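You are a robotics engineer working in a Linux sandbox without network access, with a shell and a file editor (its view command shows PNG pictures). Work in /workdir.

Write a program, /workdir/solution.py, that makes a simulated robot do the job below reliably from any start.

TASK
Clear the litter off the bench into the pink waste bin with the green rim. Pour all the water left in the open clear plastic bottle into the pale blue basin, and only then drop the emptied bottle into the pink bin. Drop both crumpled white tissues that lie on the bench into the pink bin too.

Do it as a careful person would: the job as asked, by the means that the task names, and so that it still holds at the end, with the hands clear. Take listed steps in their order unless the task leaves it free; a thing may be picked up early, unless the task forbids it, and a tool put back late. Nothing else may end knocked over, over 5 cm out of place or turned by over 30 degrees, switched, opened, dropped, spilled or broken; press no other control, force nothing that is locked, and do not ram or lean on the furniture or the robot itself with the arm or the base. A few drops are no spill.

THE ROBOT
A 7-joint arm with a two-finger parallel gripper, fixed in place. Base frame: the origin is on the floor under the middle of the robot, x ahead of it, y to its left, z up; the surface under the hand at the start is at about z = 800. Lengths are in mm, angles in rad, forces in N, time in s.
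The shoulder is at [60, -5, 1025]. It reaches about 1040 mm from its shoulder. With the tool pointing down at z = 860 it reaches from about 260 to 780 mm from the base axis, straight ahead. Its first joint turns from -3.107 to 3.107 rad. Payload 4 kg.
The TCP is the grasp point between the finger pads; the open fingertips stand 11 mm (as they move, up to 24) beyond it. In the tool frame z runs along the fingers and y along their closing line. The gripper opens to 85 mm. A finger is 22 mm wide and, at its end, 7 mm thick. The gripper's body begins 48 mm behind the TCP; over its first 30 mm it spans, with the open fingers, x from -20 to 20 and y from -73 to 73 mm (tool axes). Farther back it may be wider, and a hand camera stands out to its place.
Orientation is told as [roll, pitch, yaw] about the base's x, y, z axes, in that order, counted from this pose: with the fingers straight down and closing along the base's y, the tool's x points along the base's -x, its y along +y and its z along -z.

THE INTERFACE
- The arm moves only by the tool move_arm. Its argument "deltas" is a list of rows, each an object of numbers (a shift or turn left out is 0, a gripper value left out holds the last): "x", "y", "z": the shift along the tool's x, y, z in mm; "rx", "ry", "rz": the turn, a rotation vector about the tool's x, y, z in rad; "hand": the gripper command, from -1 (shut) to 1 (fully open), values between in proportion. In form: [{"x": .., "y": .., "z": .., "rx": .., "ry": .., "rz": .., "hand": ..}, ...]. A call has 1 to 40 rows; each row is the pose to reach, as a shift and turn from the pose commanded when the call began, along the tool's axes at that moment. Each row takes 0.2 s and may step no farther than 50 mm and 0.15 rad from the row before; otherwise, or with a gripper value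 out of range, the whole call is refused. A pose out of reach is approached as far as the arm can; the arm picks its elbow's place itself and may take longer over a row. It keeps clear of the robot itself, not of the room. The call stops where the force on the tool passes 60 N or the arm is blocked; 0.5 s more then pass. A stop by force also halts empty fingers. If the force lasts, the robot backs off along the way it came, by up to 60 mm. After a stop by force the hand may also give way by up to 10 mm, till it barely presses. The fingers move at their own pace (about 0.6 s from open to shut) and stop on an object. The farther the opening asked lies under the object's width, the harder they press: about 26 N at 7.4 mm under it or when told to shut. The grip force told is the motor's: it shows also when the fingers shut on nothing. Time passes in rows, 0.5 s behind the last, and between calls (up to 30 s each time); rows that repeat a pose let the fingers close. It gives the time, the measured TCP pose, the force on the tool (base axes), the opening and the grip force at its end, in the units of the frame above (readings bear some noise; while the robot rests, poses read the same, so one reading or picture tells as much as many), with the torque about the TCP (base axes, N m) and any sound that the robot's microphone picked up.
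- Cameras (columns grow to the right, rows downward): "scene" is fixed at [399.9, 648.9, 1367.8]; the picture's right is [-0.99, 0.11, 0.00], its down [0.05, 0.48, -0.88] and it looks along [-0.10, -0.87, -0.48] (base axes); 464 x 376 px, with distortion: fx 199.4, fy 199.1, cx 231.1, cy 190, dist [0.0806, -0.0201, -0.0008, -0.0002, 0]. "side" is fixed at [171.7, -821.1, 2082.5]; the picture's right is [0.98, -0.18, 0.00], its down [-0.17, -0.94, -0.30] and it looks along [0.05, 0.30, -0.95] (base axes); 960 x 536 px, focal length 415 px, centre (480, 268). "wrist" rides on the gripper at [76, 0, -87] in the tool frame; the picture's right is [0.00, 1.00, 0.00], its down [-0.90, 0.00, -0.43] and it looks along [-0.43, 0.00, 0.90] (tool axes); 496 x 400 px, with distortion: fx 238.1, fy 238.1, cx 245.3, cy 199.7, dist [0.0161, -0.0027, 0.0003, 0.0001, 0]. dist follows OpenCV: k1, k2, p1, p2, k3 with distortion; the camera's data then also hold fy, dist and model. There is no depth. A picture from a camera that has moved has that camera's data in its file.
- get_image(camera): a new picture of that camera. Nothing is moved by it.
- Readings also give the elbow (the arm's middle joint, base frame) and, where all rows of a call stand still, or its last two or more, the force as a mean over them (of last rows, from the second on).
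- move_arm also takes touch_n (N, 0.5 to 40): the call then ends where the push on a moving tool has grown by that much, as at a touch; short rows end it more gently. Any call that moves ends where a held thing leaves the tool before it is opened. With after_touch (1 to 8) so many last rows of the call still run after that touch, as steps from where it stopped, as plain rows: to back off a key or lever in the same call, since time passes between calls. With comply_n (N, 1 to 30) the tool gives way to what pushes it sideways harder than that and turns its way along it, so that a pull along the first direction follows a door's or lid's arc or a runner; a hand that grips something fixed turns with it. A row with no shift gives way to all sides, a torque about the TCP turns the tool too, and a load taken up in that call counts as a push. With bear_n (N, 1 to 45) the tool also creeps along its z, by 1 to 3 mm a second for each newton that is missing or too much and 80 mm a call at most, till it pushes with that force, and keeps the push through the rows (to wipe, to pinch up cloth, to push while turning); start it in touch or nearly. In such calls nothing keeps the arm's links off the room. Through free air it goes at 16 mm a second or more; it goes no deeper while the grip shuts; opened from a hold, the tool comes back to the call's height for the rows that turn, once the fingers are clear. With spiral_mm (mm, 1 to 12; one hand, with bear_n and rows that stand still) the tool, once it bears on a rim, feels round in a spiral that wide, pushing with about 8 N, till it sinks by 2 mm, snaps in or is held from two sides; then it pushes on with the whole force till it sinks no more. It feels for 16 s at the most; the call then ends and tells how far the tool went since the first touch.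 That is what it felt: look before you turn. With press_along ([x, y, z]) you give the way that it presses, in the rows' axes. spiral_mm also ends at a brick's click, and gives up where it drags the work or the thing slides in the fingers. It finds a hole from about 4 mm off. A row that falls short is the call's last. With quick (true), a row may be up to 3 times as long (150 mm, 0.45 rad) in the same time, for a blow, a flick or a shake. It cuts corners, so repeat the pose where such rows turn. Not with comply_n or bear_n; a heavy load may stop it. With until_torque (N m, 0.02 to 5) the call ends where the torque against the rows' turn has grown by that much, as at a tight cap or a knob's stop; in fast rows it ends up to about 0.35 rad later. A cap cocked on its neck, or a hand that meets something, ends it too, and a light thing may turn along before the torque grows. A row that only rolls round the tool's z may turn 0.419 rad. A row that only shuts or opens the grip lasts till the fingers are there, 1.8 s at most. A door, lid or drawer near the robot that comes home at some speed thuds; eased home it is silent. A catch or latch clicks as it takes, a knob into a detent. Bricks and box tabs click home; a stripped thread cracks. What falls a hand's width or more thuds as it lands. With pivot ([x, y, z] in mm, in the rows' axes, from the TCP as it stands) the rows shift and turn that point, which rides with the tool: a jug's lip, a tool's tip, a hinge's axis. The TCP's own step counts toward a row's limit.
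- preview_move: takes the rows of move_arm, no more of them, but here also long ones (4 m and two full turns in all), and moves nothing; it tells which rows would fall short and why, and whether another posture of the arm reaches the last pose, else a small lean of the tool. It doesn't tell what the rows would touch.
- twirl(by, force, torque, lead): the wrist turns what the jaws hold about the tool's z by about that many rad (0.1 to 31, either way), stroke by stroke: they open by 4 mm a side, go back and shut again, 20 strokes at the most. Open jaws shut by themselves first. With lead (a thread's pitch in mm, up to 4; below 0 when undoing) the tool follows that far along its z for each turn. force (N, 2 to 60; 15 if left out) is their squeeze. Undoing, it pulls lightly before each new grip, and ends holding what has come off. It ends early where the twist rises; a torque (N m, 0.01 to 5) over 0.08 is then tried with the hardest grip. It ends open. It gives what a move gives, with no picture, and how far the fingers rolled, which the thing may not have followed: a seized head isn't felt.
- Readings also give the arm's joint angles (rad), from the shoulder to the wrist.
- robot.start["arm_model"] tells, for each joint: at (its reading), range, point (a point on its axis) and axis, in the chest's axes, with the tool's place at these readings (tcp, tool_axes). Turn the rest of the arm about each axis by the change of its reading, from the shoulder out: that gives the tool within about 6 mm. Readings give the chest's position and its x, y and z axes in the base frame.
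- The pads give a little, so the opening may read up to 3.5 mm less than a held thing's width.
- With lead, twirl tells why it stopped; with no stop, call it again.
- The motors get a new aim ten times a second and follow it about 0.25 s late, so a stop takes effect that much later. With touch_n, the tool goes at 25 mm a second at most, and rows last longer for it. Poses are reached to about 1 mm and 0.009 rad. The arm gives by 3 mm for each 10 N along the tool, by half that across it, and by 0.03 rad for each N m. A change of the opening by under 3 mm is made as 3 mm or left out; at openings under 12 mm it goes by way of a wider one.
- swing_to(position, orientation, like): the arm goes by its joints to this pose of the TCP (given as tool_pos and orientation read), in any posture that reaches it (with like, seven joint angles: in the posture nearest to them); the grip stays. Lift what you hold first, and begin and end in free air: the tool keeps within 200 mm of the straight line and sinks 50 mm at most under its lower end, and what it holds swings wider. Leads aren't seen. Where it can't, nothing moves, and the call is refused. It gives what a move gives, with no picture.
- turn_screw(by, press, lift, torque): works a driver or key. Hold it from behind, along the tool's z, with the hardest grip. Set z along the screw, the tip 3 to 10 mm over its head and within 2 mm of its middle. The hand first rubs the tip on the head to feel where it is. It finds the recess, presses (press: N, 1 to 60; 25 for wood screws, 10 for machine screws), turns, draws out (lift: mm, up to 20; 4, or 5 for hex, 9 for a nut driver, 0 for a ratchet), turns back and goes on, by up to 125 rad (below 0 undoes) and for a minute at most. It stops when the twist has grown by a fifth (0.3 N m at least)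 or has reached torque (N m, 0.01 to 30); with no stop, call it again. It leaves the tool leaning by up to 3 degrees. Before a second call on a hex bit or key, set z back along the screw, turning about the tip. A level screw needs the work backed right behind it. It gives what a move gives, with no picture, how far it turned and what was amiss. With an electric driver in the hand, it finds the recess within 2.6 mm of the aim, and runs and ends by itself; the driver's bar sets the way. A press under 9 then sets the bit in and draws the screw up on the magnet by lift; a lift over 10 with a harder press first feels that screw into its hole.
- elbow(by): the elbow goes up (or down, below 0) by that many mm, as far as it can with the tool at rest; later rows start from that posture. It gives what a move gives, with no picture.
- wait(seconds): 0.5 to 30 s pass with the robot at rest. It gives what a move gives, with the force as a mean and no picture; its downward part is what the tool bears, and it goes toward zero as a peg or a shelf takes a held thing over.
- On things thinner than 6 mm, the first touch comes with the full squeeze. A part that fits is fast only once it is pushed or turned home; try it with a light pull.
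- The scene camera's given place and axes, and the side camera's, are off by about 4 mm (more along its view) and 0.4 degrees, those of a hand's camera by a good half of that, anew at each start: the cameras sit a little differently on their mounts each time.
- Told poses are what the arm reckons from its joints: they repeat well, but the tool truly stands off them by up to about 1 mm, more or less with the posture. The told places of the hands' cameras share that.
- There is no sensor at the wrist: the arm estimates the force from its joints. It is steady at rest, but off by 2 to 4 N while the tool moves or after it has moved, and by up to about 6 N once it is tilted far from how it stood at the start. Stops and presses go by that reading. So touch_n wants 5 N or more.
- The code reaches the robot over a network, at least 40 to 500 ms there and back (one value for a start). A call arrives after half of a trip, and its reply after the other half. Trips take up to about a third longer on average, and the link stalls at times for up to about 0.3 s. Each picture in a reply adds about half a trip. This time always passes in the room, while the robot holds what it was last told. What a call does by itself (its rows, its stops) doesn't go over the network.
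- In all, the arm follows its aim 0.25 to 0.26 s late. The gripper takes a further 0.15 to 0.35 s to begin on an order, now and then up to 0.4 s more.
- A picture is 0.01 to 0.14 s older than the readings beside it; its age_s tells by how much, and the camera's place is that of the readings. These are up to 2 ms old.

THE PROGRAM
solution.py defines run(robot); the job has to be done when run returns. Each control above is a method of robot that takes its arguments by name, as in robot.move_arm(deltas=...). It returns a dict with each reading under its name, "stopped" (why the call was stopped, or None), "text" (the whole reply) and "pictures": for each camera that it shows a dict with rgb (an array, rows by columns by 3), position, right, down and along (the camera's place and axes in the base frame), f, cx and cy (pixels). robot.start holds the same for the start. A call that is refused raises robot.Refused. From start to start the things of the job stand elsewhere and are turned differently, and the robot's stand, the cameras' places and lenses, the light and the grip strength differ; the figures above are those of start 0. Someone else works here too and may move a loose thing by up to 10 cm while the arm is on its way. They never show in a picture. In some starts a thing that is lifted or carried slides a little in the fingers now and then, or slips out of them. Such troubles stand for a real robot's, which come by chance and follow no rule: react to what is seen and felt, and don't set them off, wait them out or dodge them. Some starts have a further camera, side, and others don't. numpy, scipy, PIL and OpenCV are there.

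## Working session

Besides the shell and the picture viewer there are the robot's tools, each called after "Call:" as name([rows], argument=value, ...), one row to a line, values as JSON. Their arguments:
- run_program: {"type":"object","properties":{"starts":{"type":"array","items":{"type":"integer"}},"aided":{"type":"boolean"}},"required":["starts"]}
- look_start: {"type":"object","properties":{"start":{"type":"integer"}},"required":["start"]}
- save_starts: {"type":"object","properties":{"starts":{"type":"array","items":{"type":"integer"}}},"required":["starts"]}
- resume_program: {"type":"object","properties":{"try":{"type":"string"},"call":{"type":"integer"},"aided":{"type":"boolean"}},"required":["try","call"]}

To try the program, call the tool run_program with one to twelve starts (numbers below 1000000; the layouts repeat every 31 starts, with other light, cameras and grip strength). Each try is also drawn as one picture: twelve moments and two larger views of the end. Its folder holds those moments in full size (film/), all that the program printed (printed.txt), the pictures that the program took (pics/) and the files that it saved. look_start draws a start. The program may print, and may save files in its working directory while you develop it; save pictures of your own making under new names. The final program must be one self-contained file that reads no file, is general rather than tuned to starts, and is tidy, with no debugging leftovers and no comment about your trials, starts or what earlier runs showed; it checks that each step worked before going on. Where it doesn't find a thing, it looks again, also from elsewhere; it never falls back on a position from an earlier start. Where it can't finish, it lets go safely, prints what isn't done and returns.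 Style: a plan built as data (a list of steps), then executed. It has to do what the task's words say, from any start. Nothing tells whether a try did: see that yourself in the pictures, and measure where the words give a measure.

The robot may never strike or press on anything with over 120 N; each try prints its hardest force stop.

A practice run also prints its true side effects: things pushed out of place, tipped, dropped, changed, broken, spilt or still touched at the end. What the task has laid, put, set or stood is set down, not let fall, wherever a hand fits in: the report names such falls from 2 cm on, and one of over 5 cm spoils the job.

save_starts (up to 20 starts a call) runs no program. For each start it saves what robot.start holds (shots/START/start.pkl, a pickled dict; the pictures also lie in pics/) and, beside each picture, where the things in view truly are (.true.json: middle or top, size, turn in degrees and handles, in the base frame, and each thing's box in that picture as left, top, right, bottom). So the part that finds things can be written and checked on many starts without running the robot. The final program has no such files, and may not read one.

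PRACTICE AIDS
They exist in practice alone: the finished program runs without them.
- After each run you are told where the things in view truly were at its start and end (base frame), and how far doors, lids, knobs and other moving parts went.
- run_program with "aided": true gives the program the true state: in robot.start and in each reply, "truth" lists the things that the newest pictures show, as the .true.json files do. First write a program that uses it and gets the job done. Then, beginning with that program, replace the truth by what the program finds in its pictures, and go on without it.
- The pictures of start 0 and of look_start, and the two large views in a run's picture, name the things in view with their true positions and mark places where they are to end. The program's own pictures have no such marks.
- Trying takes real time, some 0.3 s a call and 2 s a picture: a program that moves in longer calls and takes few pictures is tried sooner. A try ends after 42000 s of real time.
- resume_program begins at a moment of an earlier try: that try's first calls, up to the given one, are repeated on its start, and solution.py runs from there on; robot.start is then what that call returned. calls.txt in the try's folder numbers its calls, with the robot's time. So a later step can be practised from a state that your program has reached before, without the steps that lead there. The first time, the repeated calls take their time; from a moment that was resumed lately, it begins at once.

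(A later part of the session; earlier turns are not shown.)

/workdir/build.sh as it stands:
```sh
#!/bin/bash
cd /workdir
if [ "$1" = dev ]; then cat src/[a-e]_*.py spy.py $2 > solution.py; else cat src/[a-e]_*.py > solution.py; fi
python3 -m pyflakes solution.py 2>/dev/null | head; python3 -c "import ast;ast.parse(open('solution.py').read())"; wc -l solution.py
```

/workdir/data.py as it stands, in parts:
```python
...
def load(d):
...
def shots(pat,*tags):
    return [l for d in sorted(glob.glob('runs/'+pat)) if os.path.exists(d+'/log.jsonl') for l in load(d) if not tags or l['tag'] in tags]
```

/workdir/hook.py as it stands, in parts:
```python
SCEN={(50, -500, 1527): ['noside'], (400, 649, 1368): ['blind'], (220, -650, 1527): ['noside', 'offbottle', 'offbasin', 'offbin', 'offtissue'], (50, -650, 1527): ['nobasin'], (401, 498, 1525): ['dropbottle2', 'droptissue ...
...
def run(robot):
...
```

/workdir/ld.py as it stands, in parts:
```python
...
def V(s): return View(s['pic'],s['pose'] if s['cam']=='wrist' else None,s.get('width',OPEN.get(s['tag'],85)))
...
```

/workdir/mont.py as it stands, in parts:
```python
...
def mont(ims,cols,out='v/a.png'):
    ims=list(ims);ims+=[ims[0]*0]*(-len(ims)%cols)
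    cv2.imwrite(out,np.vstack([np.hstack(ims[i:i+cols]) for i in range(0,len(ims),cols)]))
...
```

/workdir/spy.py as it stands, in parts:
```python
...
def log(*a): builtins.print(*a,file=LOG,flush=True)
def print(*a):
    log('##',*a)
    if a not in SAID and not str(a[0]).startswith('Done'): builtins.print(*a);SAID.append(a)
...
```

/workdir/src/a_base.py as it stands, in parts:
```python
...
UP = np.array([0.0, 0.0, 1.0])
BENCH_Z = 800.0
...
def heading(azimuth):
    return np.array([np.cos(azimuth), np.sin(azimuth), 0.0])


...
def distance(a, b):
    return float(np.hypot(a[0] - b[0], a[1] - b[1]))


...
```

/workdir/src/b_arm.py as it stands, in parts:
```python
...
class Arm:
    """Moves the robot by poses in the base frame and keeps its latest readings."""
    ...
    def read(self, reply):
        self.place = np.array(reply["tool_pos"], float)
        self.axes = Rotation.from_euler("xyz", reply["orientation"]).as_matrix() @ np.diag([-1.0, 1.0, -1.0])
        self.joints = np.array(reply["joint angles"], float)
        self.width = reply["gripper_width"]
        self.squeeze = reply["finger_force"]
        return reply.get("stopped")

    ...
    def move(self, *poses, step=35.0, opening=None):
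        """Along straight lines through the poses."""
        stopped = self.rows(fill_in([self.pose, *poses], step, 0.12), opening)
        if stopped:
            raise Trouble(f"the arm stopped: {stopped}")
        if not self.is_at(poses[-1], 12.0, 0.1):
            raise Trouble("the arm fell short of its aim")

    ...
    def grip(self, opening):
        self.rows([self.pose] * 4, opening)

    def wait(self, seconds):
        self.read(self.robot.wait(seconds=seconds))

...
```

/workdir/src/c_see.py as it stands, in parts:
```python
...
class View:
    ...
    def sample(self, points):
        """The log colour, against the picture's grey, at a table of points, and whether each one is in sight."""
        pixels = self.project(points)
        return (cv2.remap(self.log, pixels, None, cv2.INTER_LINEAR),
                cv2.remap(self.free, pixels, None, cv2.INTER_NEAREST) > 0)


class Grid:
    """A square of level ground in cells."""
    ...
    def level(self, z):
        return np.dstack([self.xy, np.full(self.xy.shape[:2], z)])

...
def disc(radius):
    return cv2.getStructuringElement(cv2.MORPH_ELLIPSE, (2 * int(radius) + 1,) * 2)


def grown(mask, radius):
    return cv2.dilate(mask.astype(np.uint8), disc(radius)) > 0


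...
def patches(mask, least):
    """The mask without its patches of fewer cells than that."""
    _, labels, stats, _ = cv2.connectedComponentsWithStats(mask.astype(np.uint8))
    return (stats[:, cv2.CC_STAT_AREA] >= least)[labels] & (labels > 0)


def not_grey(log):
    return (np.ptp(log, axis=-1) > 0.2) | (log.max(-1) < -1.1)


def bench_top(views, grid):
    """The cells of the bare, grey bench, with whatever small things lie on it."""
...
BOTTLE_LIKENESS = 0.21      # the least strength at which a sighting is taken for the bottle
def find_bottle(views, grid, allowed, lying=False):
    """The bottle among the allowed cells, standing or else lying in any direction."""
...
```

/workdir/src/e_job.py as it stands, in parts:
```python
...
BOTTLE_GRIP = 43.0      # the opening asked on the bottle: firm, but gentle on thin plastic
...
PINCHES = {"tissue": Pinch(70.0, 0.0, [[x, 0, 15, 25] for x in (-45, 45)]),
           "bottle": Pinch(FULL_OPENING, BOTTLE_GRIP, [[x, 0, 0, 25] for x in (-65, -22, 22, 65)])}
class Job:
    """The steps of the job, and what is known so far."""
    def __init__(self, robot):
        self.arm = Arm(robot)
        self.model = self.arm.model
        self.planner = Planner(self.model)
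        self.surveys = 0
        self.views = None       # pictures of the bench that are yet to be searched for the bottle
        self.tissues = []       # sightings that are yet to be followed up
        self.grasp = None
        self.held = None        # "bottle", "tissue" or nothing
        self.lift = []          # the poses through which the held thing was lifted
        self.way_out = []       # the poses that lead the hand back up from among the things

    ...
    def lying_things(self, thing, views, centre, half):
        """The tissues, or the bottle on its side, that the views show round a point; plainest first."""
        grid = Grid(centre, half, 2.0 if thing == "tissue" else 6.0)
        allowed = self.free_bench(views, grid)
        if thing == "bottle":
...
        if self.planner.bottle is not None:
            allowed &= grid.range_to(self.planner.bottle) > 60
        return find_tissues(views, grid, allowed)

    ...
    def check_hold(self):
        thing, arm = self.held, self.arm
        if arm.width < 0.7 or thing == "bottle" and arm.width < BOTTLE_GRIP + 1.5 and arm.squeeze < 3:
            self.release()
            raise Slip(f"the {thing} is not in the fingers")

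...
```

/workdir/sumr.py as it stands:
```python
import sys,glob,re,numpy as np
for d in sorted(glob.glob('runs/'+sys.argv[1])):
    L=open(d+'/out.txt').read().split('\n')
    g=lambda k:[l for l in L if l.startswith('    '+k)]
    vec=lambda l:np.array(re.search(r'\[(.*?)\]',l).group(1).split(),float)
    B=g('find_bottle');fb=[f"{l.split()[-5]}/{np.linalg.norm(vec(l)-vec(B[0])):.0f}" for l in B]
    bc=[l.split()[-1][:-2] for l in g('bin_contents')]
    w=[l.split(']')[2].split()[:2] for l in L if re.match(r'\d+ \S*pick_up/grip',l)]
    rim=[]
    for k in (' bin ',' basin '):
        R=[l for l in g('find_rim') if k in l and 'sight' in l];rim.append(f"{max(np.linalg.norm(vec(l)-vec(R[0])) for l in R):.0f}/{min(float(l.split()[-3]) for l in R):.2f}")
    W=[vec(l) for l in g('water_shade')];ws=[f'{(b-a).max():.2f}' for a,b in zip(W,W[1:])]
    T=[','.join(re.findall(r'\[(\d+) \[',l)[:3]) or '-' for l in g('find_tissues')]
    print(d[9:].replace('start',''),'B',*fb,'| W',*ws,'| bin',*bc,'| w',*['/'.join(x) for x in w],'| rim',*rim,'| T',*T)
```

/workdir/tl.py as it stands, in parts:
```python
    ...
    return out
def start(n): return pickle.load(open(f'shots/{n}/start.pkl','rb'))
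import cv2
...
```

```bash
cd /workdir && python3 - <<'EOF'
p='/workdir/src/e_job.py'; s=open(p).read()
old='''            seen = find_bottle(views, grid, allowed, lying=True)
            return [seen] if seen.strength > BOTTLE_LIKENESS else []
'''
new='''            standing, lying = (find_bottle(views, grid, allowed, lying) for lying in (False, True))
            return [lying] if lying.strength > max(standing.strength, BOTTLE_LIKENESS) else []
'''
assert old in s
open(p,'w').write(s.replace(old,new))
p='/workdir/sumr.py'; s=open(p).read()
s=s.replace('''fb=[f"{l.split()[-3]}/''','''fb=[f"{l.split()[-5]}/''').replace(r"r'\d+ take_\w+/grip'",r"r'\d+ \S*pick_up/grip'")
open(p,'w').write(s)
EOF
cat > mkhook.py <<'EOF'
"""usage: mkhook.py start:scenario,scenario ...  -> hook.py (development only)"""
import sys,pickle,numpy as np
T={}
for a in sys.argv[1:]:
    n,sc=a.split(':')
    st=pickle.load(open(f'shots/{n}/start.pkl','rb'))
    T[tuple(np.round(st['pictures']['scene']['position']).astype(int).tolist())]=sc.split(',')
open('hook.py','w').write('\nSCEN='+repr(T)+'\n'+open('hook_body.py').read())
EOF
cat > hook_body.py <<'EOF'
_run2=run
def wrapm(cls,name,before=None,after=None):
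    f=getattr(cls,name)
    def w(self,*a,**k):
        if before:
            r=before(self,*a,**k)
            if r is not None: a=r
        o=f(self,*a,**k)
        if after: after(self,o)
        return o
    setattr(cls,name,w)
def run(robot):
    key=np.array(robot.start['pictures']['scene']['position'])
    sc=[v for k,v in SCEN.items() if np.linalg.norm(key-k)<2]
    sc=sc[0] if sc else []
    builtins.print('scenario',sc)
    rng=np.random.default_rng(int(abs(key[0])*10));once=set()
    def first(k):
        if k in sc and k not in once: once.add(k);log('HOOK',k);return True
    off=lambda d=95:d*heading(rng.uniform(0,6.28))[:2]
    if 'noside' in sc or 'blind' in sc: robot.start['pictures'].pop('side',None)
    if 'blind' in sc: Arm.look_from_room=lambda s:[]
    def free(job,p,r1=215,r2=230):
        for _ in range(100):
            q=p+off()
            if distance(q,job.planner.bin)>r1 and distance(q,job.planner.basin)>r2 and distance(q,job.model.shoulder)>270: return q
        return p
    def b(job):
        if first('offbottle'): job.planner.bottle=free(job,job.planner.bottle)
    wrapm(Job,'approach_bottle',b)
    def b(job):
        if first('offbasin'): job.planner.basin=job.planner.basin+off()
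    wrapm(Job,'pour',b)
    def b(job):
        if first('offbin'): job.planner.bin=job.planner.bin+off()
    wrapm(Job,'lower_into_bin',b)
    def b(job,thing,seen):
        if thing=='tissue' and first('offtissue'): return (thing,seen._replace(centre=free(job,seen.centre,170,215)))
    wrapm(Job,'pinch_up',b)
    mv=Job.carry
    def carry(job,*poses,**k):
        tag=sys._getframe(1).f_code.co_name
        if tag=='lower_into_bin' and len(poses)>2:
            for n in (2,3,4,5,8):
                if first(f'drop{job.held}{n}'):
                    job.arm.move(*poses[:n],step=30);job.arm.grip(75.0);job.arm.wait(1.0);job.arm.grip(PINCHES[job.held].grip);return job.check_hold()
        if tag=='pick_up' and job.held=='bottle' and first('droplift'):
            job.arm.move((job.arm.place+12*UP,job.arm.axes));job.arm.grip(75.0);job.arm.wait(1.0);job.arm.move(*poses,**k);job.arm.grip(BOTTLE_GRIP);return job.check_hold()
        return mv(job,*poses,**k)
    Job.carry=carry
    if 'nobasin' in sc:
        vs=Job.vessel_shift
        Job.vessel_shift=lambda job,v,view:np.inf if v=='basin' else vs(job,v,view)
    if 'nobin' in sc:
        vs2=Job.vessel_shift
        Job.vessel_shift=lambda job,v,view:np.inf if v=='bin' and job.held=='bottle' else vs2(job,v,view)
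    _run2(robot)
EOF
python3 mkhook.py 130:noside 101:blind 102:noside,offbottle,offbasin,offbin,offtissue 103:noside,offbottle,offbasin,offbin,offtissue 104:dropbottle2,droptissue2 105:dropbottle4,droptissue4 106:droplift,dropbottle8,droptissue8 107:nobasin && ./build.sh dev hook.py
```

```text
1124 solution.py
```

Call:
run_program(starts=[130,101,102,103,104,105,106,107], aided=true)

```text
start 130: the program ran to its end; ended at 211 s after 92 calls; force stops 0; side effects: none; picture: runs/011_start130/film.png
truly, at the start (base frame, mm): empty water bottle middle [54.0, -462.0, 879.0], turned 67.0 degrees; pale blue basin middle [179.0, -780.0, 866.0], turned 43.0 degrees; pink waste bin middle [446.0, -448.0, 929.0], turned 124.0 degrees; crumpled tissue middle [260.0, -249.0, 812.0], its own corners [[253.0, -272.0, 805.0], [201.0, -281.0, 823.0], [299.0, -202.0, 819.0], [307.0, -211.0, 800.0]], 26% lying open; crumpled tissue middle [-51.0, -552.0, 812.0], its own corners [[2.0, -536.0, 808.0], [-23.0, -512.0, 816.0], [-107.0, -553.0, 816.0], [-71.0, -608.0, 800.0]], 35% lying open
truly, at the end (base frame, mm): empty water bottle middle [440.0, -450.0, 829.0], turned 71.0 degrees; pale blue basin middle [179.0, -780.0, 866.0], turned 43.0 degrees; pink waste bin middle [446.0, -448.0, 929.0], turned 124.0 degrees; crumpled tissue middle [476.0, -406.0, 817.0], its own corners [[456.0, -395.0, 833.0], [427.0, -375.0, 810.0], [508.0, -451.0, 804.0], [508.0, -454.0, 823.0]], 19% lying open; crumpled tissue middle [443.0, -486.0, 814.0], its own corners [[496.0, -491.0, 805.0], [476.0, -515.0, 817.0], [416.0, -500.0, 835.0], [402.0, -445.0, 804.0]], 28% lying open
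truly, parts that move: blue bench drawer slides from 0 (shut) to 330 (open) mm: 0 at the start, 0 to 0 on the way, 0 at the end; spray bottle trigger turns from 0 (shut) to 20 (open) degrees: -0 at the start, -0 to -0 on the way, -0 at the end
scenario ['noside']

start 101: the program ran to its end; ended at 256 s after 117 calls; force stops 0; side effects: none; picture: runs/011_start101/film.png
truly, at the start (base frame, mm): empty water bottle middle [310.0, -410.0, 879.0], turned 39.0 degrees; pale blue basin middle [220.0, -786.0, 866.0], turned -43.0 degrees; pink waste bin middle [579.0, -285.0, 929.0], turned 5.0 degrees; crumpled tissue middle [295.0, -214.0, 812.0], its own corners [[288.0, -236.0, 805.0], [236.0, -245.0, 823.0], [335.0, -167.0, 819.0], [343.0, -175.0, 800.0]], 26% lying open; crumpled tissue middle [-15.0, -517.0, 812.0], its own corners [[37.0, -501.0, 808.0], [13.0, -477.0, 816.0], [-72.0, -518.0, 816.0], [-36.0, -572.0, 800.0]], 35% lying open
truly, at the end (base frame, mm): empty water bottle middle [579.0, -264.0, 828.0], turned 98.0 degrees; pale blue basin middle [220.0, -786.0, 866.0], turned -43.0 degrees; pink waste bin middle [580.0, -285.0, 929.0], turned 5.0 degrees; crumpled tissue middle [584.0, -280.0, 845.0], its own corners [[558.0, -281.0, 853.0], [547.0, -238.0, 862.0], [627.0, -291.0, 808.0], [606.0, -307.0, 806.0]], 21% lying open; crumpled tissue middle [585.0, -318.0, 812.0], its own corners [[637.0, -324.0, 805.0], [620.0, -330.0, 830.0], [563.0, -301.0, 843.0], [537.0, -291.0, 804.0]], 24% lying open
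truly, parts that move: blue bench drawer slides from 0 (shut) to 330 (open) mm: 0 at the start, 0 to 0 on the way, 0 at the end; green bench drawer slides from 0 (shut) to 330 (open) mm: 0 at the start, 0 to 0 on the way, 0 at the end; spray bottle trigger turns from 0 (shut) to 20 (open) degrees: -0 at the start, -0 to -0 on the way, -0 at the end; cream cleaner flip lid turns from 0 (shut) to 150 (open) degrees: -0 at the start, -0 to -0 on the way, -0 at the end; second cream cleaner flip lid turns from 0 (shut) to 150 (open) degrees: -0 at the start, -0 to -0 on the way, -0 at the end; conditioner bottle flip lid turns from 0 (shut) to 150 (open) degrees: -0 at the start, -0 to -0 on the way, -0 at the end
scenario ['blind']

start 102: the program ran to its end; ended at 227 s after 108 calls; force stops 0; side effects: none; picture: runs/011_start102/film.png
truly, at the start (base frame, mm): empty water bottle middle [81.0, -355.0, 879.0], turned -75.0 degrees; pale blue basin middle [175.0, -741.0, 866.0], turned -135.0 degrees; pink waste bin middle [470.0, -416.0, 929.0], turned 170.0 degrees; crumpled tissue middle [295.0, -214.0, 812.0], its own corners [[288.0, -236.0, 805.0], [236.0, -245.0, 823.0], [335.0, -167.0, 819.0], [343.0, -175.0, 800.0]], 26% lying open; crumpled tissue middle [-15.0, -517.0, 812.0], its own corners [[37.0, -501.0, 808.0], [13.0, -477.0, 816.0], [-72.0, -518.0, 816.0], [-36.0, -572.0, 800.0]], 35% lying open
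truly, at the end (base frame, mm): empty water bottle middle [476.0, -396.0, 828.0], turned -100.0 degrees; pale blue basin middle [175.0, -741.0, 866.0], turned -135.0 degrees; pink waste bin middle [470.0, -416.0, 929.0], turned 170.0 degrees; crumpled tissue middle [452.0, -433.0, 831.0], its own corners [[435.0, -420.0, 827.0], [388.0, -436.0, 838.0], [508.0, -434.0, 855.0], [510.0, -425.0, 819.0]], 23% lying open; crumpled tissue middle [476.0, -446.0, 815.0], its own corners [[523.0, -468.0, 812.0], [519.0, -434.0, 827.0], [444.0, -415.0, 828.0], [436.0, -483.0, 805.0]], 28% lying open
truly, parts that move: blue bench drawer slides from 0 (shut) to 330 (open) mm: 0 at the start, 0 to 0 on the way, 0 at the end; green bench drawer slides from 0 (shut) to 330 (open) mm: 0 at the start, 0 to 0 on the way, 0 at the end; spray bottle trigger turns from 0 (shut) to 20 (open) degrees: -0 at the start, -0 to -0 on the way, -0 at the end; conditioner bottle flip lid turns from 0 (shut) to 150 (open) degrees: -0 at the start, -0 to -0 on the way, -0 at the end
scenario ['noside', 'offbottle', 'offbasin', 'offbin', 'offtissue']
pour the bottle's water into the basin: the bottle is no longer where it was

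start 103: the program ran to its end; ended at 199 s after 108 calls; force stops 0; side effects: none; picture: runs/011_start103/film.png
truly, at the start (base frame, mm): empty water bottle middle [179.0, -391.0, 879.0], turned -175.0 degrees; pale blue basin middle [151.0, -764.0, 866.0], turned -57.0 degrees; pink waste bin middle [515.0, -342.0, 929.0], turned -65.0 degrees; crumpled tissue middle [260.0, -249.0, 812.0], its own corners [[253.0, -272.0, 805.0], [201.0, -281.0, 823.0], [299.0, -202.0, 819.0], [307.0, -211.0, 800.0]], 26% lying open; crumpled tissue middle [-51.0, -552.0, 812.0], its own corners [[2.0, -536.0, 808.0], [-23.0, -512.0, 816.0], [-107.0, -553.0, 816.0], [-71.0, -608.0, 800.0]], 35% lying open
truly, at the end (base frame, mm): empty water bottle middle [181.0, -388.0, 879.0], turned -179.0 degrees; pale blue basin middle [151.0, -764.0, 866.0], turned -57.0 degrees; pink waste bin middle [515.0, -342.0, 929.0], turned -65.0 degrees; crumpled tissue middle [485.0, -336.0, 816.0], its own corners [[470.0, -347.0, 809.0], [430.0, -338.0, 812.0], [531.0, -306.0, 806.0], [542.0, -327.0, 804.0]], 19% lying open; crumpled tissue middle [530.0, -358.0, 816.0], its own corners [[583.0, -370.0, 811.0], [565.0, -333.0, 821.0], [499.0, -328.0, 804.0], [489.0, -398.0, 805.0]], 28% lying open
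truly, parts that move: spray bottle trigger turns from 0 (shut) to 20 (open) degrees: -0 at the start, -0 to -0 on the way, -0 at the end
scenario ['nobasin']
pour the bottle's water into the basin: the basin is not seen under the bottle
MOVED empty water bottle [60.0, -840.0, 1079.0] [181.0, -388.0, 879.0] 0
Not done: pour the bottle's water into the basin (the basin is not seen under the bottle)
Not done: drop the emptied bottle into the bin (could not pour the bottle's water into the basin)

start 104: the program ran to its end; ended at 528 s after 168 calls; force stops 0; side effects: none; picture: runs/011_start104/film.png
truly, at the start (base frame, mm): empty water bottle middle [383.0, -124.0, 879.0], turned 65.0 degrees; pale blue basin middle [647.0, -443.0, 866.0], turned -8.0 degrees; pink waste bin middle [553.0, 128.0, 929.0], turned -78.0 degrees; crumpled tissue middle [310.0, 8.0, 812.0], its own corners [[321.0, -13.0, 805.0], [290.0, -56.0, 823.0], [305.0, 69.0, 819.0], [316.0, 68.0, 800.0]], 26% lying open; crumpled tissue middle [304.0, -426.0, 812.0], its own corners [[330.0, -378.0, 808.0], [296.0, -378.0, 816.0], [265.0, -467.0, 816.0], [329.0, -480.0, 800.0]], 35% lying open
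truly, at the end (base frame, mm): empty water bottle middle [661.0, -474.0, 837.0], turned 14.0 degrees; pale blue basin middle [647.0, -443.0, 866.0], turned -8.0 degrees; pink waste bin middle [553.0, 128.0, 929.0], turned -78.0 degrees; crumpled tissue middle [529.0, 123.0, 815.0], its own corners [[541.0, 114.0, 809.0], [574.0, 86.0, 828.0], [478.0, 141.0, 831.0], [473.0, 143.0, 804.0]], 24% lying open; crumpled tissue middle [577.0, 144.0, 824.0], its own corners [[604.0, 191.0, 813.0], [557.0, 183.0, 823.0], [560.0, 117.0, 860.0], [584.0, 92.0, 804.0]], 28% lying open
truly, parts that move: spray bottle trigger turns from 0 (shut) to 20 (open) degrees: -0 at the start, -0 to -0 on the way, -0 at the end
scenario ['dropbottle2', 'droptissue2']
drop the emptied bottle into the bin: the bottle is not in the fingers
MOVED empty water bottle [639.0, -559.0, 1079.0] [661.0, -474.0, 837.0] 105
drop the emptied bottle into the bin: no standing bottle is in sight
drop the first tissue into the bin: the tissue is not in the fingers
MOVED tissue [[310.0, 8.0, 812.0], [304.0, -426.0, 812.0]] [430.0, -181.0, 812.0]
Not done: drop the emptied bottle into the bin (no standing bottle is in sight)

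start 105: the program ran to its end; ended at 477 s after 166 calls; force stops 0; side effects: none; picture: runs/011_start105/film.png
truly, at the start (base frame, mm): empty water bottle middle [243.0, -379.0, 879.0], turned -116.0 degrees; pale blue basin middle [210.0, -776.0, 866.0], turned -135.0 degrees; pink waste bin middle [570.0, -348.0, 929.0], turned 68.0 degrees; crumpled tissue middle [331.0, -249.0, 812.0], its own corners [[323.0, -272.0, 805.0], [272.0, -281.0, 823.0], [370.0, -202.0, 819.0], [378.0, -211.0, 800.0]], 26% lying open; crumpled tissue middle [20.0, -552.0, 812.0], its own corners [[73.0, -536.0, 808.0], [48.0, -512.0, 816.0], [-37.0, -553.0, 816.0], [-1.0, -608.0, 800.0]], 35% lying open
truly, at the end (base frame, mm): empty water bottle middle [495.0, -540.0, 825.0], turned -108.0 degrees; pale blue basin middle [210.0, -776.0, 866.0], turned -135.0 degrees; pink waste bin middle [570.0, -348.0, 929.0], turned 68.0 degrees; crumpled tissue middle [548.0, -365.0, 815.0], its own corners [[536.0, -377.0, 806.0], [511.0, -406.0, 809.0], [573.0, -313.0, 834.0], [582.0, -318.0, 809.0]], 17% lying open; crumpled tissue middle [586.0, -360.0, 812.0], its own corners [[583.0, -307.0, 810.0], [570.0, -315.0, 804.0], [574.0, -398.0, 804.0], [610.0, -396.0, 846.0]], 24% lying open
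truly, parts that move: blue bench drawer slides from 0 (shut) to 330 (open) mm: 0 at the start, 0 to 0 on the way, 0 at the end; green bench drawer slides from 0 (shut) to 330 (open) mm: 0 at the start, 0 to 0 on the way, 0 at the end; spray bottle trigger turns from 0 (shut) to 20 (open) degrees: -0 at the start, -0 to -0 on the way, -0 at the end; conditioner bottle flip lid turns from 0 (shut) to 150 (open) degrees: -0 at the start, -0 to -0 on the way, -0 at the end
scenario ['dropbottle4', 'droptissue4']
drop the emptied bottle into the bin: the bottle is not in the fingers
MOVED empty water bottle [130.0, -861.0, 1080.0] [495.0, -540.0, 825.0] 90
drop the emptied bottle into the bin: no standing bottle is in sight
drop the first tissue into the bin: the tissue is not in the fingers
MOVED tissue [[331.0, -249.0, 812.0], [20.0, -552.0, 812.0]] [323.0, -337.0, 812.0]
MOVED tissue [[331.0, -249.0, 812.0], [20.0, -552.0, 812.0], [323.0, -337.0, 812.0]] [332.0, -241.0, 809.0]
Not done: drop the emptied bottle into the bin (no standing bottle is in sight)

start 106: the program ran to its end; ended at 266 s after 112 calls; force stops 0; side effects: none; picture: runs/011_start106/film.png
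truly, at the start (base frame, mm): empty water bottle middle [316.0, -511.0, 879.0], turned 13.0 degrees; pale blue basin middle [165.0, -770.0, 866.0], turned 49.0 degrees; pink waste bin middle [484.0, -376.0, 929.0], turned 51.0 degrees; crumpled tissue middle [260.0, -249.0, 812.0], its own corners [[253.0, -272.0, 805.0], [201.0, -281.0, 823.0], [299.0, -202.0, 819.0], [307.0, -211.0, 800.0]], 26% lying open; crumpled tissue middle [-51.0, -552.0, 812.0], its own corners [[2.0, -536.0, 808.0], [-23.0, -512.0, 816.0], [-107.0, -553.0, 816.0], [-71.0, -608.0, 800.0]], 35% lying open
truly, at the end (base frame, mm): empty water bottle middle [481.0, -371.0, 829.0], turned -69.0 degrees; pale blue basin middle [165.0, -770.0, 866.0], turned 49.0 degrees; pink waste bin middle [485.0, -376.0, 929.0], turned 51.0 degrees; crumpled tissue middle [454.0, -354.0, 845.0], its own corners [[434.0, -359.0, 826.0], [426.0, -316.0, 807.0], [504.0, -379.0, 868.0], [481.0, -404.0, 866.0]], 22% lying open; crumpled tissue middle [499.0, -421.0, 817.0], its own corners [[553.0, -423.0, 814.0], [528.0, -387.0, 828.0], [453.0, -408.0, 826.0], [454.0, -447.0, 804.0]], 28% lying open
truly, parts that move: spray bottle trigger turns from 0 (shut) to 20 (open) degrees: -0 at the start, -0 to -0 on the way, -0 at the end; green bench drawer slides from 0 (shut) to 330 (open) mm: 0 at the start, 0 to 0 on the way, 0 at the end
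scenario ['droplift', 'dropbottle8', 'droptissue8']
pour the bottle's water into the basin: the bottle is not in the fingers

start 107: the program ran to its end; ended at 189 s after 110 calls; force stops 0; side effects: none; picture: runs/011_start107/film.png
truly, at the start (base frame, mm): empty water bottle middle [119.0, -396.0, 879.0], turned -154.0 degrees; pale blue basin middle [198.0, -754.0, 866.0], turned -151.0 degrees; pink waste bin middle [516.0, -365.0, 929.0], turned 133.0 degrees; crumpled tissue middle [260.0, -249.0, 812.0], its own corners [[253.0, -272.0, 805.0], [201.0, -281.0, 823.0], [299.0, -202.0, 819.0], [307.0, -211.0, 800.0]], 26% lying open; crumpled tissue middle [-51.0, -552.0, 812.0], its own corners [[2.0, -536.0, 808.0], [-23.0, -512.0, 816.0], [-107.0, -553.0, 816.0], [-71.0, -608.0, 800.0]], 35% lying open
truly, at the end (base frame, mm): empty water bottle middle [120.0, -395.0, 879.0], turned -153.0 degrees; pale blue basin middle [198.0, -754.0, 866.0], turned -151.0 degrees; pink waste bin middle [516.0, -365.0, 929.0], turned 133.0 degrees; crumpled tissue middle [497.0, -338.0, 814.0], its own corners [[480.0, -345.0, 811.0], [437.0, -330.0, 814.0], [556.0, -338.0, 810.0], [549.0, -366.0, 806.0]], 24% lying open; crumpled tissue middle [509.0, -384.0, 816.0], its own corners [[559.0, -404.0, 812.0], [550.0, -366.0, 821.0], [474.0, -347.0, 807.0], [461.0, -413.0, 805.0]], 29% lying open
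truly, parts that move: spray bottle trigger turns from 0 (shut) to 20 (open) degrees: -0 at the start, -0 to -0 on the way, -0 at the end
scenario ['nobasin']
pour the bottle's water into the basin: the basin is not seen under the bottle
MOVED empty water bottle [111.0, -835.0, 1079.0] [120.0, -395.0, 879.0] 0
Not done: pour the bottle's water into the basin (the basin is not seen under the bottle)
Not done: drop the emptied bottle into the bin (could not pour the bottle's water into the basin)
```

```bash
cd /workdir; grep -n "find_bottle\|##\|HOOK\|cpu" runs/011_start105/out.txt | cut -c1-220; echo; grep -n "find_bottle\|##\|HOOK\|cpu" runs/011_start104/out.txt | cut -c1-220 | head -14; cat m2.py ld.py; cat t_b.py
```

```text
8:    find_bottle take_bottle [ 245.  -379.1] 0.45 err 2 across 0.00
12:    find_bottle take_bottle/approach_bottle/sight_bottle [ 243.  -378.1] 0.39 err 1 across 0.00
14:    find_bottle take_bottle/approach_bottle/sight_bottle [ 240.  -377.1] 0.55 err 4 across 0.00
16:    find_bottle take_bottle/approach_bottle/sight_bottle [ 243.  -378.1] 0.33 err 1 across 0.00
29:HOOK dropbottle4
35:## drop the emptied bottle into the bin: the bottle is not in the fingers
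41:## MOVED empty water bottle [130.0, -861.0, 1080.0] [495.0, -540.0, 825.0] 90
46:    find_bottle take_emptied_bottle/lying_things [-293.  -674.1] 0.09 err 799 across 0.00
47:    find_bottle take_emptied_bottle/lying_things [ 485.  -536.1] 0.10 err 11 across 4.40
48:    find_bottle take_emptied_bottle/take_bottle [-293.  -674.1] 0.09 err 799 across 0.00
49:## drop the emptied bottle into the bin: no standing bottle is in sight
55:    find_bottle take_emptied_bottle/lying_things [ 441.  -524.1] 0.11 err 56 across 0.00
56:    find_bottle take_emptied_bottle/lying_things [ 452.  -525.1] 0.13 err 46 across 1.30
57:    find_bottle take_emptied_bottle/take_bottle [ 441.  -524.1] 0.11 err 56 across 0.00
58:## drop the emptied bottle into the bin: no standing bottle is in sight
65:    find_bottle take_emptied_bottle/lying_things [-267.  -657.1] 0.09 err 771 across 0.00
66:    find_bottle take_emptied_bottle/lying_things [ 116.  -665.1] 0.11 err 399 across 1.90
67:    find_bottle take_emptied_bottle/take_bottle [-267.  -657.1] 0.09 err 771 across 0.00
68:## drop the emptied bottle into the bin: no standing bottle is in sight
74:    find_bottle take_emptied_bottle/lying_things [ 444.  -522.1] 0.08 err 54 across 0.00
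75:    find_bottle take_emptied_bottle/lying_things [ 460.  -529.1] 0.11 err 37 across 1.30
76:    find_bottle take_emptied_bottle/take_bottle [ 444.  -522.1] 0.08 err 54 across 0.00
77:## drop the emptied bottle into the bin: no standing bottle is in sight
99:HOOK droptissue4
105:## drop the first tissue into the bin: the tissue is not in the fingers
108:## MOVED tissue [[331.0, -249.0, 812.0], [20.0, -552.0, 812.0]] [323.0, -337.0, 812.0]
144:## MOVED tissue [[331.0, -249.0, 812.0], [20.0, -552.0, 812.0], [323.0, -337.0, 812.0]] [332.0, -241.0, 809.0]
189:## Not done: drop the emptied bottle into the bin (no standing bottle is in sight)
190:cpu 152.87700510599998

10:    find_bottle take_bottle [ 381.9  -125.11] 0.46 err 2 across 0.00
19:    find_bottle take_bottle/approach_bottle/sight_bottle [ 384.9  -122.11] 0.39 err 3 across 0.00
21:    find_bottle take_bottle/approach_bottle/sight_bottle [ 384.9  -123.11] 0.53 err 2 across 0.00
23:    find_bottle take_bottle/approach_bottle/sight_bottle [ 387.9  -121.11] 0.25 err 6 across 0.00
36:HOOK dropbottle2
42:## drop the emptied bottle into the bin: the bottle is not in the fingers
46:## MOVED empty water bottle [639.0, -559.0, 1079.0] [661.0, -474.0, 837.0] 105
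52:    find_bottle take_emptied_bottle/lying_things [ 210.9  -243.11] 0.11 err 506 across 0.00
53:    find_bottle take_emptied_bottle/lying_things [ 774.9  -312.11] 0.07 err 198 across 4.40
54:    find_bottle take_emptied_bottle/take_bottle [ 210.9  -243.11] 0.11 err 506 across 0.00
55:## drop the emptied bottle into the bin: no standing bottle is in sight
62:    find_bottle take_emptied_bottle/lying_things [ 181.9  -300.11] 0.15 err 510 across 0.00
63:    find_bottle take_emptied_bottle/lying_things [ 675.9  -303.11] 0.07 err 172 across 4.90
64:    find_bottle take_emptied_bottle/take_bottle [ 181.9  -300.11] 0.15 err 510 across 0.00
from ld import *
import sys
S=shots(sys.argv[1],*sys.argv[4:]);w=int(sys.argv[3]);ims=[]
for s in S:
    im=cv2.resize(s['pic']['rgb'][:,:,::-1],(w,w*400//496),interpolation=cv2.INTER_AREA);cv2.putText(im,s['run'][9:]+' '+s['tag']+' '+s['file'].split('/')[-1][:3],(3,18),0,.6,(0,0,255),2);ims.append(im)
mont(ims,int(sys.argv[2]))
from tl import *;from data import *;from mont import *
import time
exec(''.join(open(f).read() for f in sorted(glob.glob('src/[a-d]_*.py'))))
np.set_printoptions(precision=2,suppress=True,linewidth=200)
OPEN=dict(tabove=70,tnear=70,theld=2,tbin=2,shut=0,lifted=47,overbasin=47,inverted=47,inverted2=47,upright=47,binbottle=47)
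def V(s): return View(s['pic'],s['pose'] if s['cam']=='wrist' else None,s.get('width',OPEN.get(s['tag'],85)))
def tr(s,k): return [np.array(t['centre']) for t in s['truth'] if k in t['name']]
def SV(n):
    s=start(n);pose=(np.array(s['tool_pos']),Rotation.from_euler('xyz',s['orientation']).as_matrix()@np.diag([-1.,1,-1]))
    return {c:View(p,pose if c=='wrist' else None) for c,p in s['pictures'].items()}
def tagged(pat,key):
    return [s for s in shots(pat) if key in s['tag'] and s['cam']=='wrist']
from ld import *
import sys
R={k:[] for k in ('survey','hover','before','between')};t0=time.time()
for d in sorted(sum([glob.glob('runs/'+p) for p in sys.argv[1:]],[])):
    L=load(d);T=truth(int(d.split('start')[1])%31);G=lambda k:np.array([x for x in T if k in x['name']][0]['centre'][:2]);b=G('bottle')
    vs=[V(s) for s in L if s['tag'] in('survey','find_vessels/survey')]
    g=Grid((60,0),780,6.);r=g.range_to(np.array([60,0]));ok=bench_top(vs,g)&(r<780)&(r>170)&(g.range_to(G('bin'))>95)&(g.range_to(G('basin'))>150)
    f=find_bottle(vs,g,ok);f2=find_bottle(vs,g,ok&(g.range_to(b)>70));R['survey'].append([distance(f.centre,b),0,f.strength,f2.strength])
    S=[s for s in L if 'sight_bottle' in s['tag'] or s['tag'] in('hover','before','between')][-3:]
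    for s,k in zip(S,list(R)[1:]):
        v=V(s);g=Grid(b+np.random.uniform(-3,3,2),140,4.);ok=(g.range_to(v.origin)>45)&(g.range_to(G('bin'))>120)&(g.range_to(G('basin'))>170)
        f=find_bottle([v],g,ok);f2=find_bottle([v],g,ok&(g.range_to(b)>70));u=b-v.origin[:2];u/=np.linalg.norm(u);e=f.centre-b
        R[k].append([e@u,e[1]*u[0]-e[0]*u[1],f.strength,f2.strength])
for k,E in R.items():
    E=np.array(E);print(k,len(E),'along',np.percentile(E[:,0],[0,10,50,90,100]).round(),'side',np.abs(E[:,1]).max().round(1),'sc',np.percentile(E[:,2],[0,10,50]),'next',np.percentile(E[:,3],[50,90,100]))
print(time.time()-t0)
```

```bash
cd /workdir && python3 sumr.py '011*' | cut -c1-260; grep -n "find_rim\|HOOK\|find_bottle" runs/011_start102/out.txt | cut -c1-200
```

```text
101 B 0.34/0 0.38/2 0.49/4 0.22/2 | W 0.31 | bin 6364 9548 10600 | w 46.8/14.3 2.0/28.4 2.0/27.6 | rim 16/0.28 55/0.14 | T 249,117 271 301 158 232 114 -
102 B 0.49/0 0.07/203 0.49/0 0.39/1 0.55/1 0.27/1 | W 0.29 | bin 6708 9896 11888 | w 45.6/13.2 1.9/37.1 1.9/37.9 | rim 10/0.28 14/0.15 | T 250,110,40 231 288 345 169 239 -
103 B 0.45/0 0.41/2 0.52/3 0.24/3 | W | bin 4788 6564 | w 46.1/19.9 2.0/42.1 2.0/44.0 | rim 6/0.33 18/0.27 | T 281,196,43 289 329 179 240 -
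104 B 0.46/0 0.39/4 0.53/4 0.25/7 0.11/208 0.07/435 0.11/208 0.15/266 0.07/344 0.15/266 0.12/241 0.11/385 0.12/241 0.12/255 0.07/719 0.12/255 | W 0.26 | bin 3360 5884 | w 46.9/12.4 2.4/4.9 2.4/5.0 2.1/20.4 | rim 6/0.56 8/0.14 | T 281,72 282 301 193 224 200 184
105 B 0.45/0 0.39/2 0.55/5 0.33/2 0.09/614 0.10/287 0.09/614 0.11/244 0.13/253 0.11/244 0.09/583 0.11/314 0.09/583 0.08/245 0.11/262 0.08/245 | W 0.30 | bin 2912 3472 | w 45.5/15.8 2.4/14.5 2.1/43.2 2.1/42.3 | rim 10/0.18 32/0.15 | T 233,155,25 262 315 405 367
106 B 0.27/0 0.36/5 0.43/3 0.15/53 0.26/1 0.37/6 0.44/4 0.12/36 | W 0.26 | bin 5968 9992 11152 | w 46.4/15.9 46.4/15.6 2.2/44.2 2.2/43.3 | rim 6/0.41 23/0.15 | T 248,135 269 296 175 255 67 -
107 B 0.46/0 0.42/2 0.52/1 0.26/2 | W | bin 4112 6660 | w 46.4/17.1 1.9/39.5 1.9/39.4 | rim 4/0.26 13/0.31 | T 269,178 274 292 176 245 -
130 B 0.39/0 0.37/3 0.49/4 0.26/5 | W 0.31 | bin 6880 10092 11808 | w 45.6/11.9 2.0/38.1 2.0/38.1 | rim 8/0.31 6/0.10 | T 179,127 258 262 159 228 51 -
1:    find_rim find_vessels bin [ 472.   -408.09] 0.65 err 8
2:    find_rim find_vessels basin [ 171.   -741.09] 0.86 err 4
6:    find_rim find_vessels/sight_vessel bin [ 470.   -418.09] 1.01 err 2
7:    find_rim find_vessels/sight_vessel basin [ 172.   -740.09] 1.29 err 3
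8:    find_bottle take_bottle [  80.   -354.09] 0.49 err 1 across 0.00
9:HOOK offbottle
13:    find_bottle take_bottle/approach_bottle/sight_bottle [ 131.57 -550.38] 0.07 err 202 across 0.00
20:    find_rim take_bottle/search_bench/sight_vessel bin [ 472.   -416.09] 1.17 err 2
21:    find_rim take_bottle/search_bench/sight_vessel basin [ 173.   -743.09] 1.14 err 3
22:    find_bottle take_bottle [  80.   -354.09] 0.49 err 1 across 0.00
30:    find_bottle take_bottle/approach_bottle/sight_bottle [  81.   -353.09] 0.39 err 2 across 0.00
32:    find_bottle take_bottle/approach_bottle/sight_bottle [  81.   -354.09] 0.55 err 1 across 0.00
34:    find_bottle take_bottle/approach_bottle/sight_bottle [  81.   -354.09] 0.27 err 1 across 0.00
39:    find_rim pour/vessel_shift/sight_vessel basin [ 186.   -738.09] 0.15 err 11
47:HOOK offbin
50:    find_rim drop_in_bin/lower_into_bin/vessel_shift/sight_vessel bin [ 473.76 -420.49] 0.34 err 6
53:    find_rim drop_in_bin/lower_into_bin/vessel_shift/sight_vessel bin [ 479.76 -418.49] 0.29 err 10
70:    find_rim take_tissue/search_tissues/search_bench/sight_vessel bin [ 473.76 -412.49] 0.28 err 5
71:    find_rim take_tissue/search_tissues/search_bench/sight_vessel basin [ 175.   -741.09] 0.93 err 0
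73:HOOK offtissue
87:    find_rim drop_in_bin/lower_into_bin/vessel_shift/sight_vessel bin [ 473.76 -416.49] 0.49 err 4
102:    find_rim drop_in_bin/lower_into_bin/vessel_shift/sight_vessel bin [ 475.76 -414.49] 0.50 err 6
115:    find_rim check_bench/search_tissues/search_bench/sight_vessel bin [ 473.76 -420.49] 0.31 err 6
116:    find_rim check_bench/search_tissues/search_bench/sight_vessel basin [ 164.   -736.09] 0.24 err 12
```

```bash
cd /workdir && cat data.py | head -50; cat mont.py; python3 - <<'EOF'
from ld import *
for r in ('011_start105','011_start104'):
    S=[s for s in shots(r) if 'take_emptied' in s['tag']]
    print([(s['file'].split('/')[-1],s['tag'][-20:]) for s in S])
ims=[]
for r,k in (('011_start105',(0,1,2,4,5,6)),('011_start104',(0,1,2))):
    S=[s for s in shots(r) if 'take_emptied' in s['tag']]
    ims+=[S[i]['pic']['rgb'][:,:,::-1].copy() for i in k]
mont(ims,3)
EOF
```

```text
import json,glob,cv2,numpy as np,re,os
from scipy.spatial.transform import Rotation
def load(d):
    L=[json.loads(l) for l in open(d+'/log.jsonl')]
    F=[f for f in sorted(glob.glob(d+'/pics/*.png')) if not os.path.basename(f).startswith('000_')]
    out=[]
    for l,f in zip(L,F):
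        c=json.load(open(f[:-4]+'.json'))
        for k in ('position','right','down','along','dist'):
            if k in c: c[k]=np.array(c[k],float)
        assert np.allclose(c['position'],l['pos'],atol=.2),(f,l['pos'])
        c['rgb']=cv2.imread(f)[:,:,::-1].copy();l['pic']=c;l['file']=f;l['run']=d.split('/')[-1]
        l['cam']=f.split('_')[-1][:-4]
        c0=json.load(open(f[:-4]+'.json'))
        M=np.column_stack([c['right'],c['down'],c['along']]);T=np.column_stack([[0,1,0],[-.9018,0,-.4321],[-.4321,0,.9018]])
        R=M@T.T;l['pose']=(c['position']-R@[76,0,-87],R)
        out.append(l)
    return out
def shots(pat,*tags):
    return [l for d in sorted(glob.glob('runs/'+pat)) if os.path.exists(d+'/log.jsonl') for l in load(d) if not tags or l['tag'] in tags]
import sys,cv2,numpy as np,glob
def mont(ims,cols,out='v/a.png'):
    ims=list(ims);ims+=[ims[0]*0]*(-len(ims)%cols)
    cv2.imwrite(out,np.vstack([np.hstack(ims[i:i+cols]) for i in range(0,len(ims),cols)]))
if __name__=='__main__':
    d=sys.argv[1];cols=int(sys.argv[2]);w=int(sys.argv[3]);ims=[]
    for k in sys.argv[4:]:
        f=sorted(glob.glob(f'{d}/pics/{int(k):03d}_*.png'))[-1]
        im=cv2.resize(cv2.imread(f),(w,w*400//496),interpolation=cv2.INTER_AREA);cv2.putText(im,k,(3,18),0,.6,(0,0,255),2);ims.append(im)
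    mont(ims,cols)
[('048_wrist.png', '/search_bench/survey'), ('051_wrist.png', '/search_bench/survey'), ('053_wrist.png', '/search_bench/survey'), ('056_wrist.png', '/search_bench/survey'), ('058_wrist.png', '/search_bench/survey'), ('060_wrist.png', '/search_bench/survey'), ('064_wrist.png', '/search_bench/survey'), ('066_wrist.png', '/search_bench/survey'), ('068_wrist.png', '/search_bench/survey'), ('071_wrist.png', '/search_bench/survey'), ('073_wrist.png', '/search_bench/survey'), ('075_wrist.png', '/search_bench/survey')]
[('058_wrist.png', '/search_bench/survey'), ('060_wrist.png', '/search_bench/survey'), ('063_wrist.png', '/search_bench/survey'), ('065_wrist.png', '/search_bench/survey'), ('068_wrist.png', '/search_bench/survey'), ('070_wrist.png', '/search_bench/survey'), ('072_wrist.png', '/search_bench/survey'), ('075_wrist.png', '/search_bench/survey'), ('079_wrist.png', '/search_bench/survey'), ('081_wrist.png', '/search_bench/survey'), ('083_wrist.png', '/search_bench/survey'), ('086_wrist.png', '/search_bench/survey'), ('089_wrist.png', '/search_bench/survey'), ('091_wrist.png', '/search_bench/survey'), ('093_wrist.png', '/search_bench/survey'), ('095_wrist.png', '/search_bench/survey')]
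```

View /workdir/v/a.png

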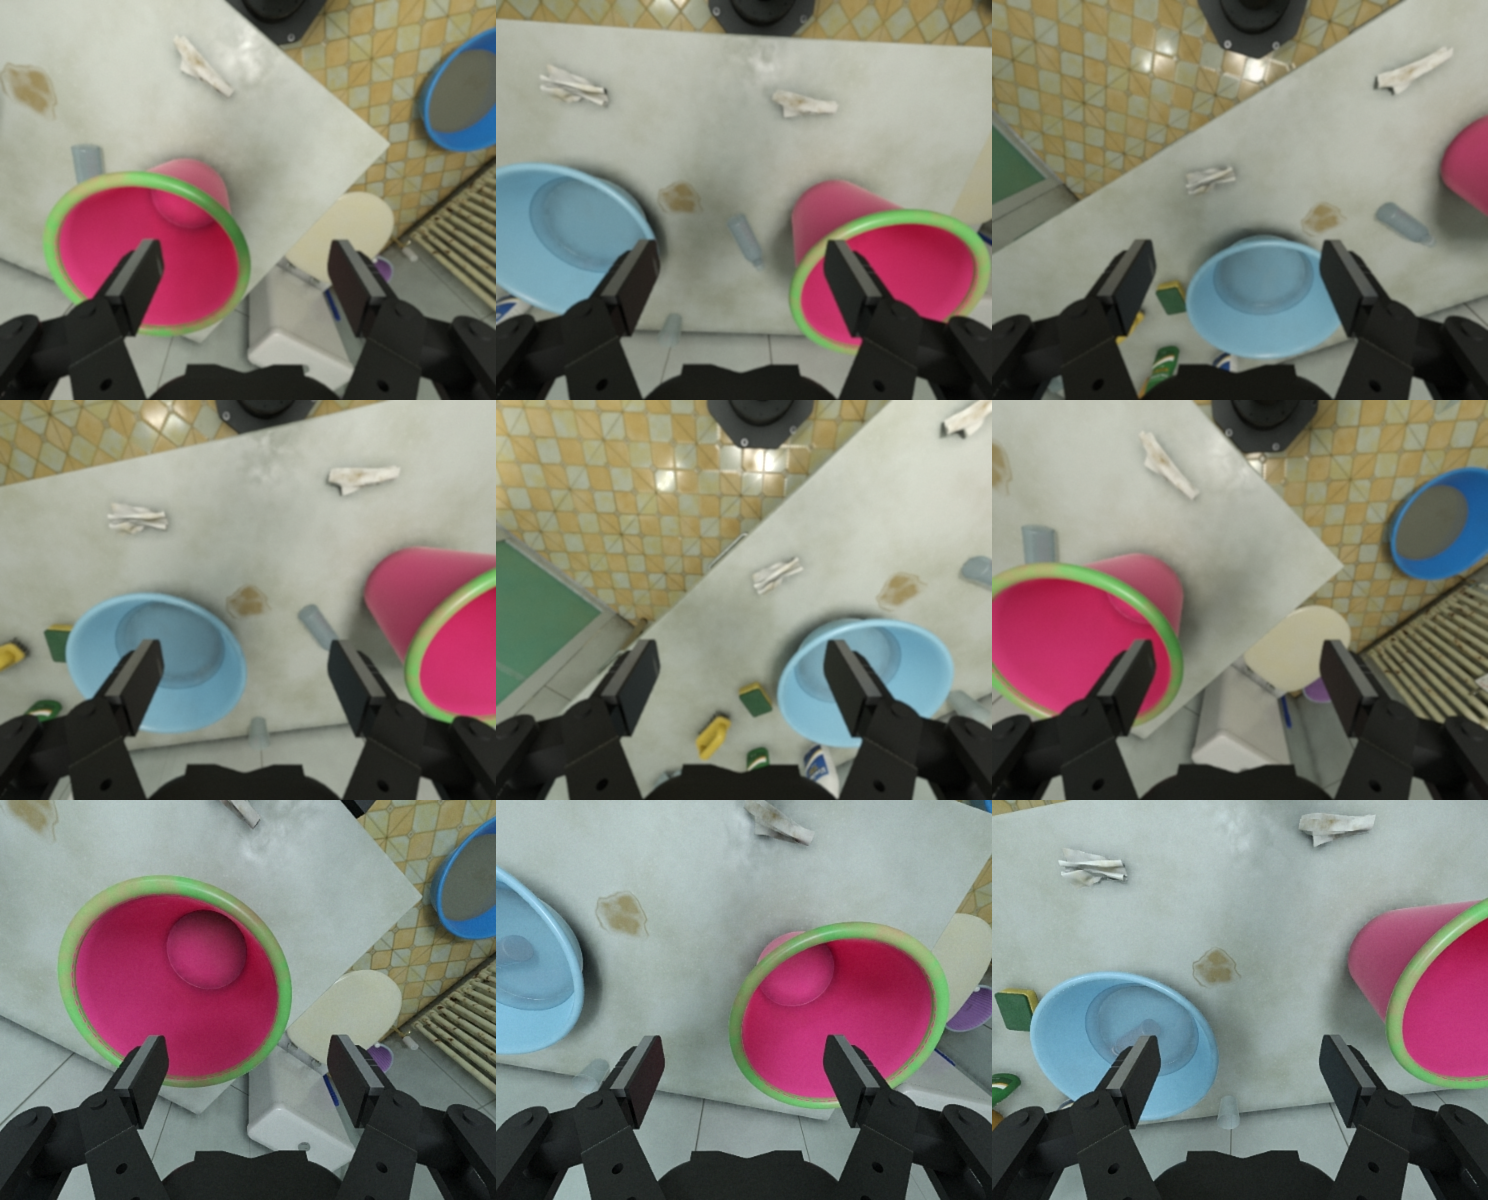

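```bash
cd /workdir && cat > t_l.py <<'EOF'
from ld import *
ims=[]
def tintmap(views,grid):
    total=count=0
    for v in views:
        log,seen=v.sample(grid.level(BENCH_Z+24))
        usable=seen&~grown(patches(not_grey(log)&seen,(110/grid.cell)**2),14/grid.cell)
        t=np.where(usable,log[...,2]-log[...,0],1.0).astype(np.float32)
        t=cv2.GaussianBlur(t,(0,0),3/grid.cell)
        t=cv2.morphologyEx(t,cv2.MORPH_TOPHAT,disc(45/grid.cell))
        total,count=total+usable*t,count+usable
    return total/np.maximum(count,1),count
for r,key,ks in (('011_start105','take_emptied',((0,3),(3,6),(6,9))),('011_start104','take_emptied',((0,4),)),('011_start130','search_tissues',((0,3),)),('011_start106','search_tissues',((0,3),))):
    S=[s for s in shots(r) if key in s['tag']]
    for a,b in ks:
        vs=[V(s) for s in S[a:b]];g=Grid((350,-400),480,2.)
        m,c=tintmap(vs,g);ok=bench_top(vs,g)
        im=cv2.applyColorMap((np.clip(m/0.2,0,1)*255).astype(np.uint8),cv2.COLORMAP_VIRIDIS);im[(c==0)|~ok]//=3
        ims.append(im)
mont(ims,3)
EOF
python3 t_l.py
```

```text
(no output)
```

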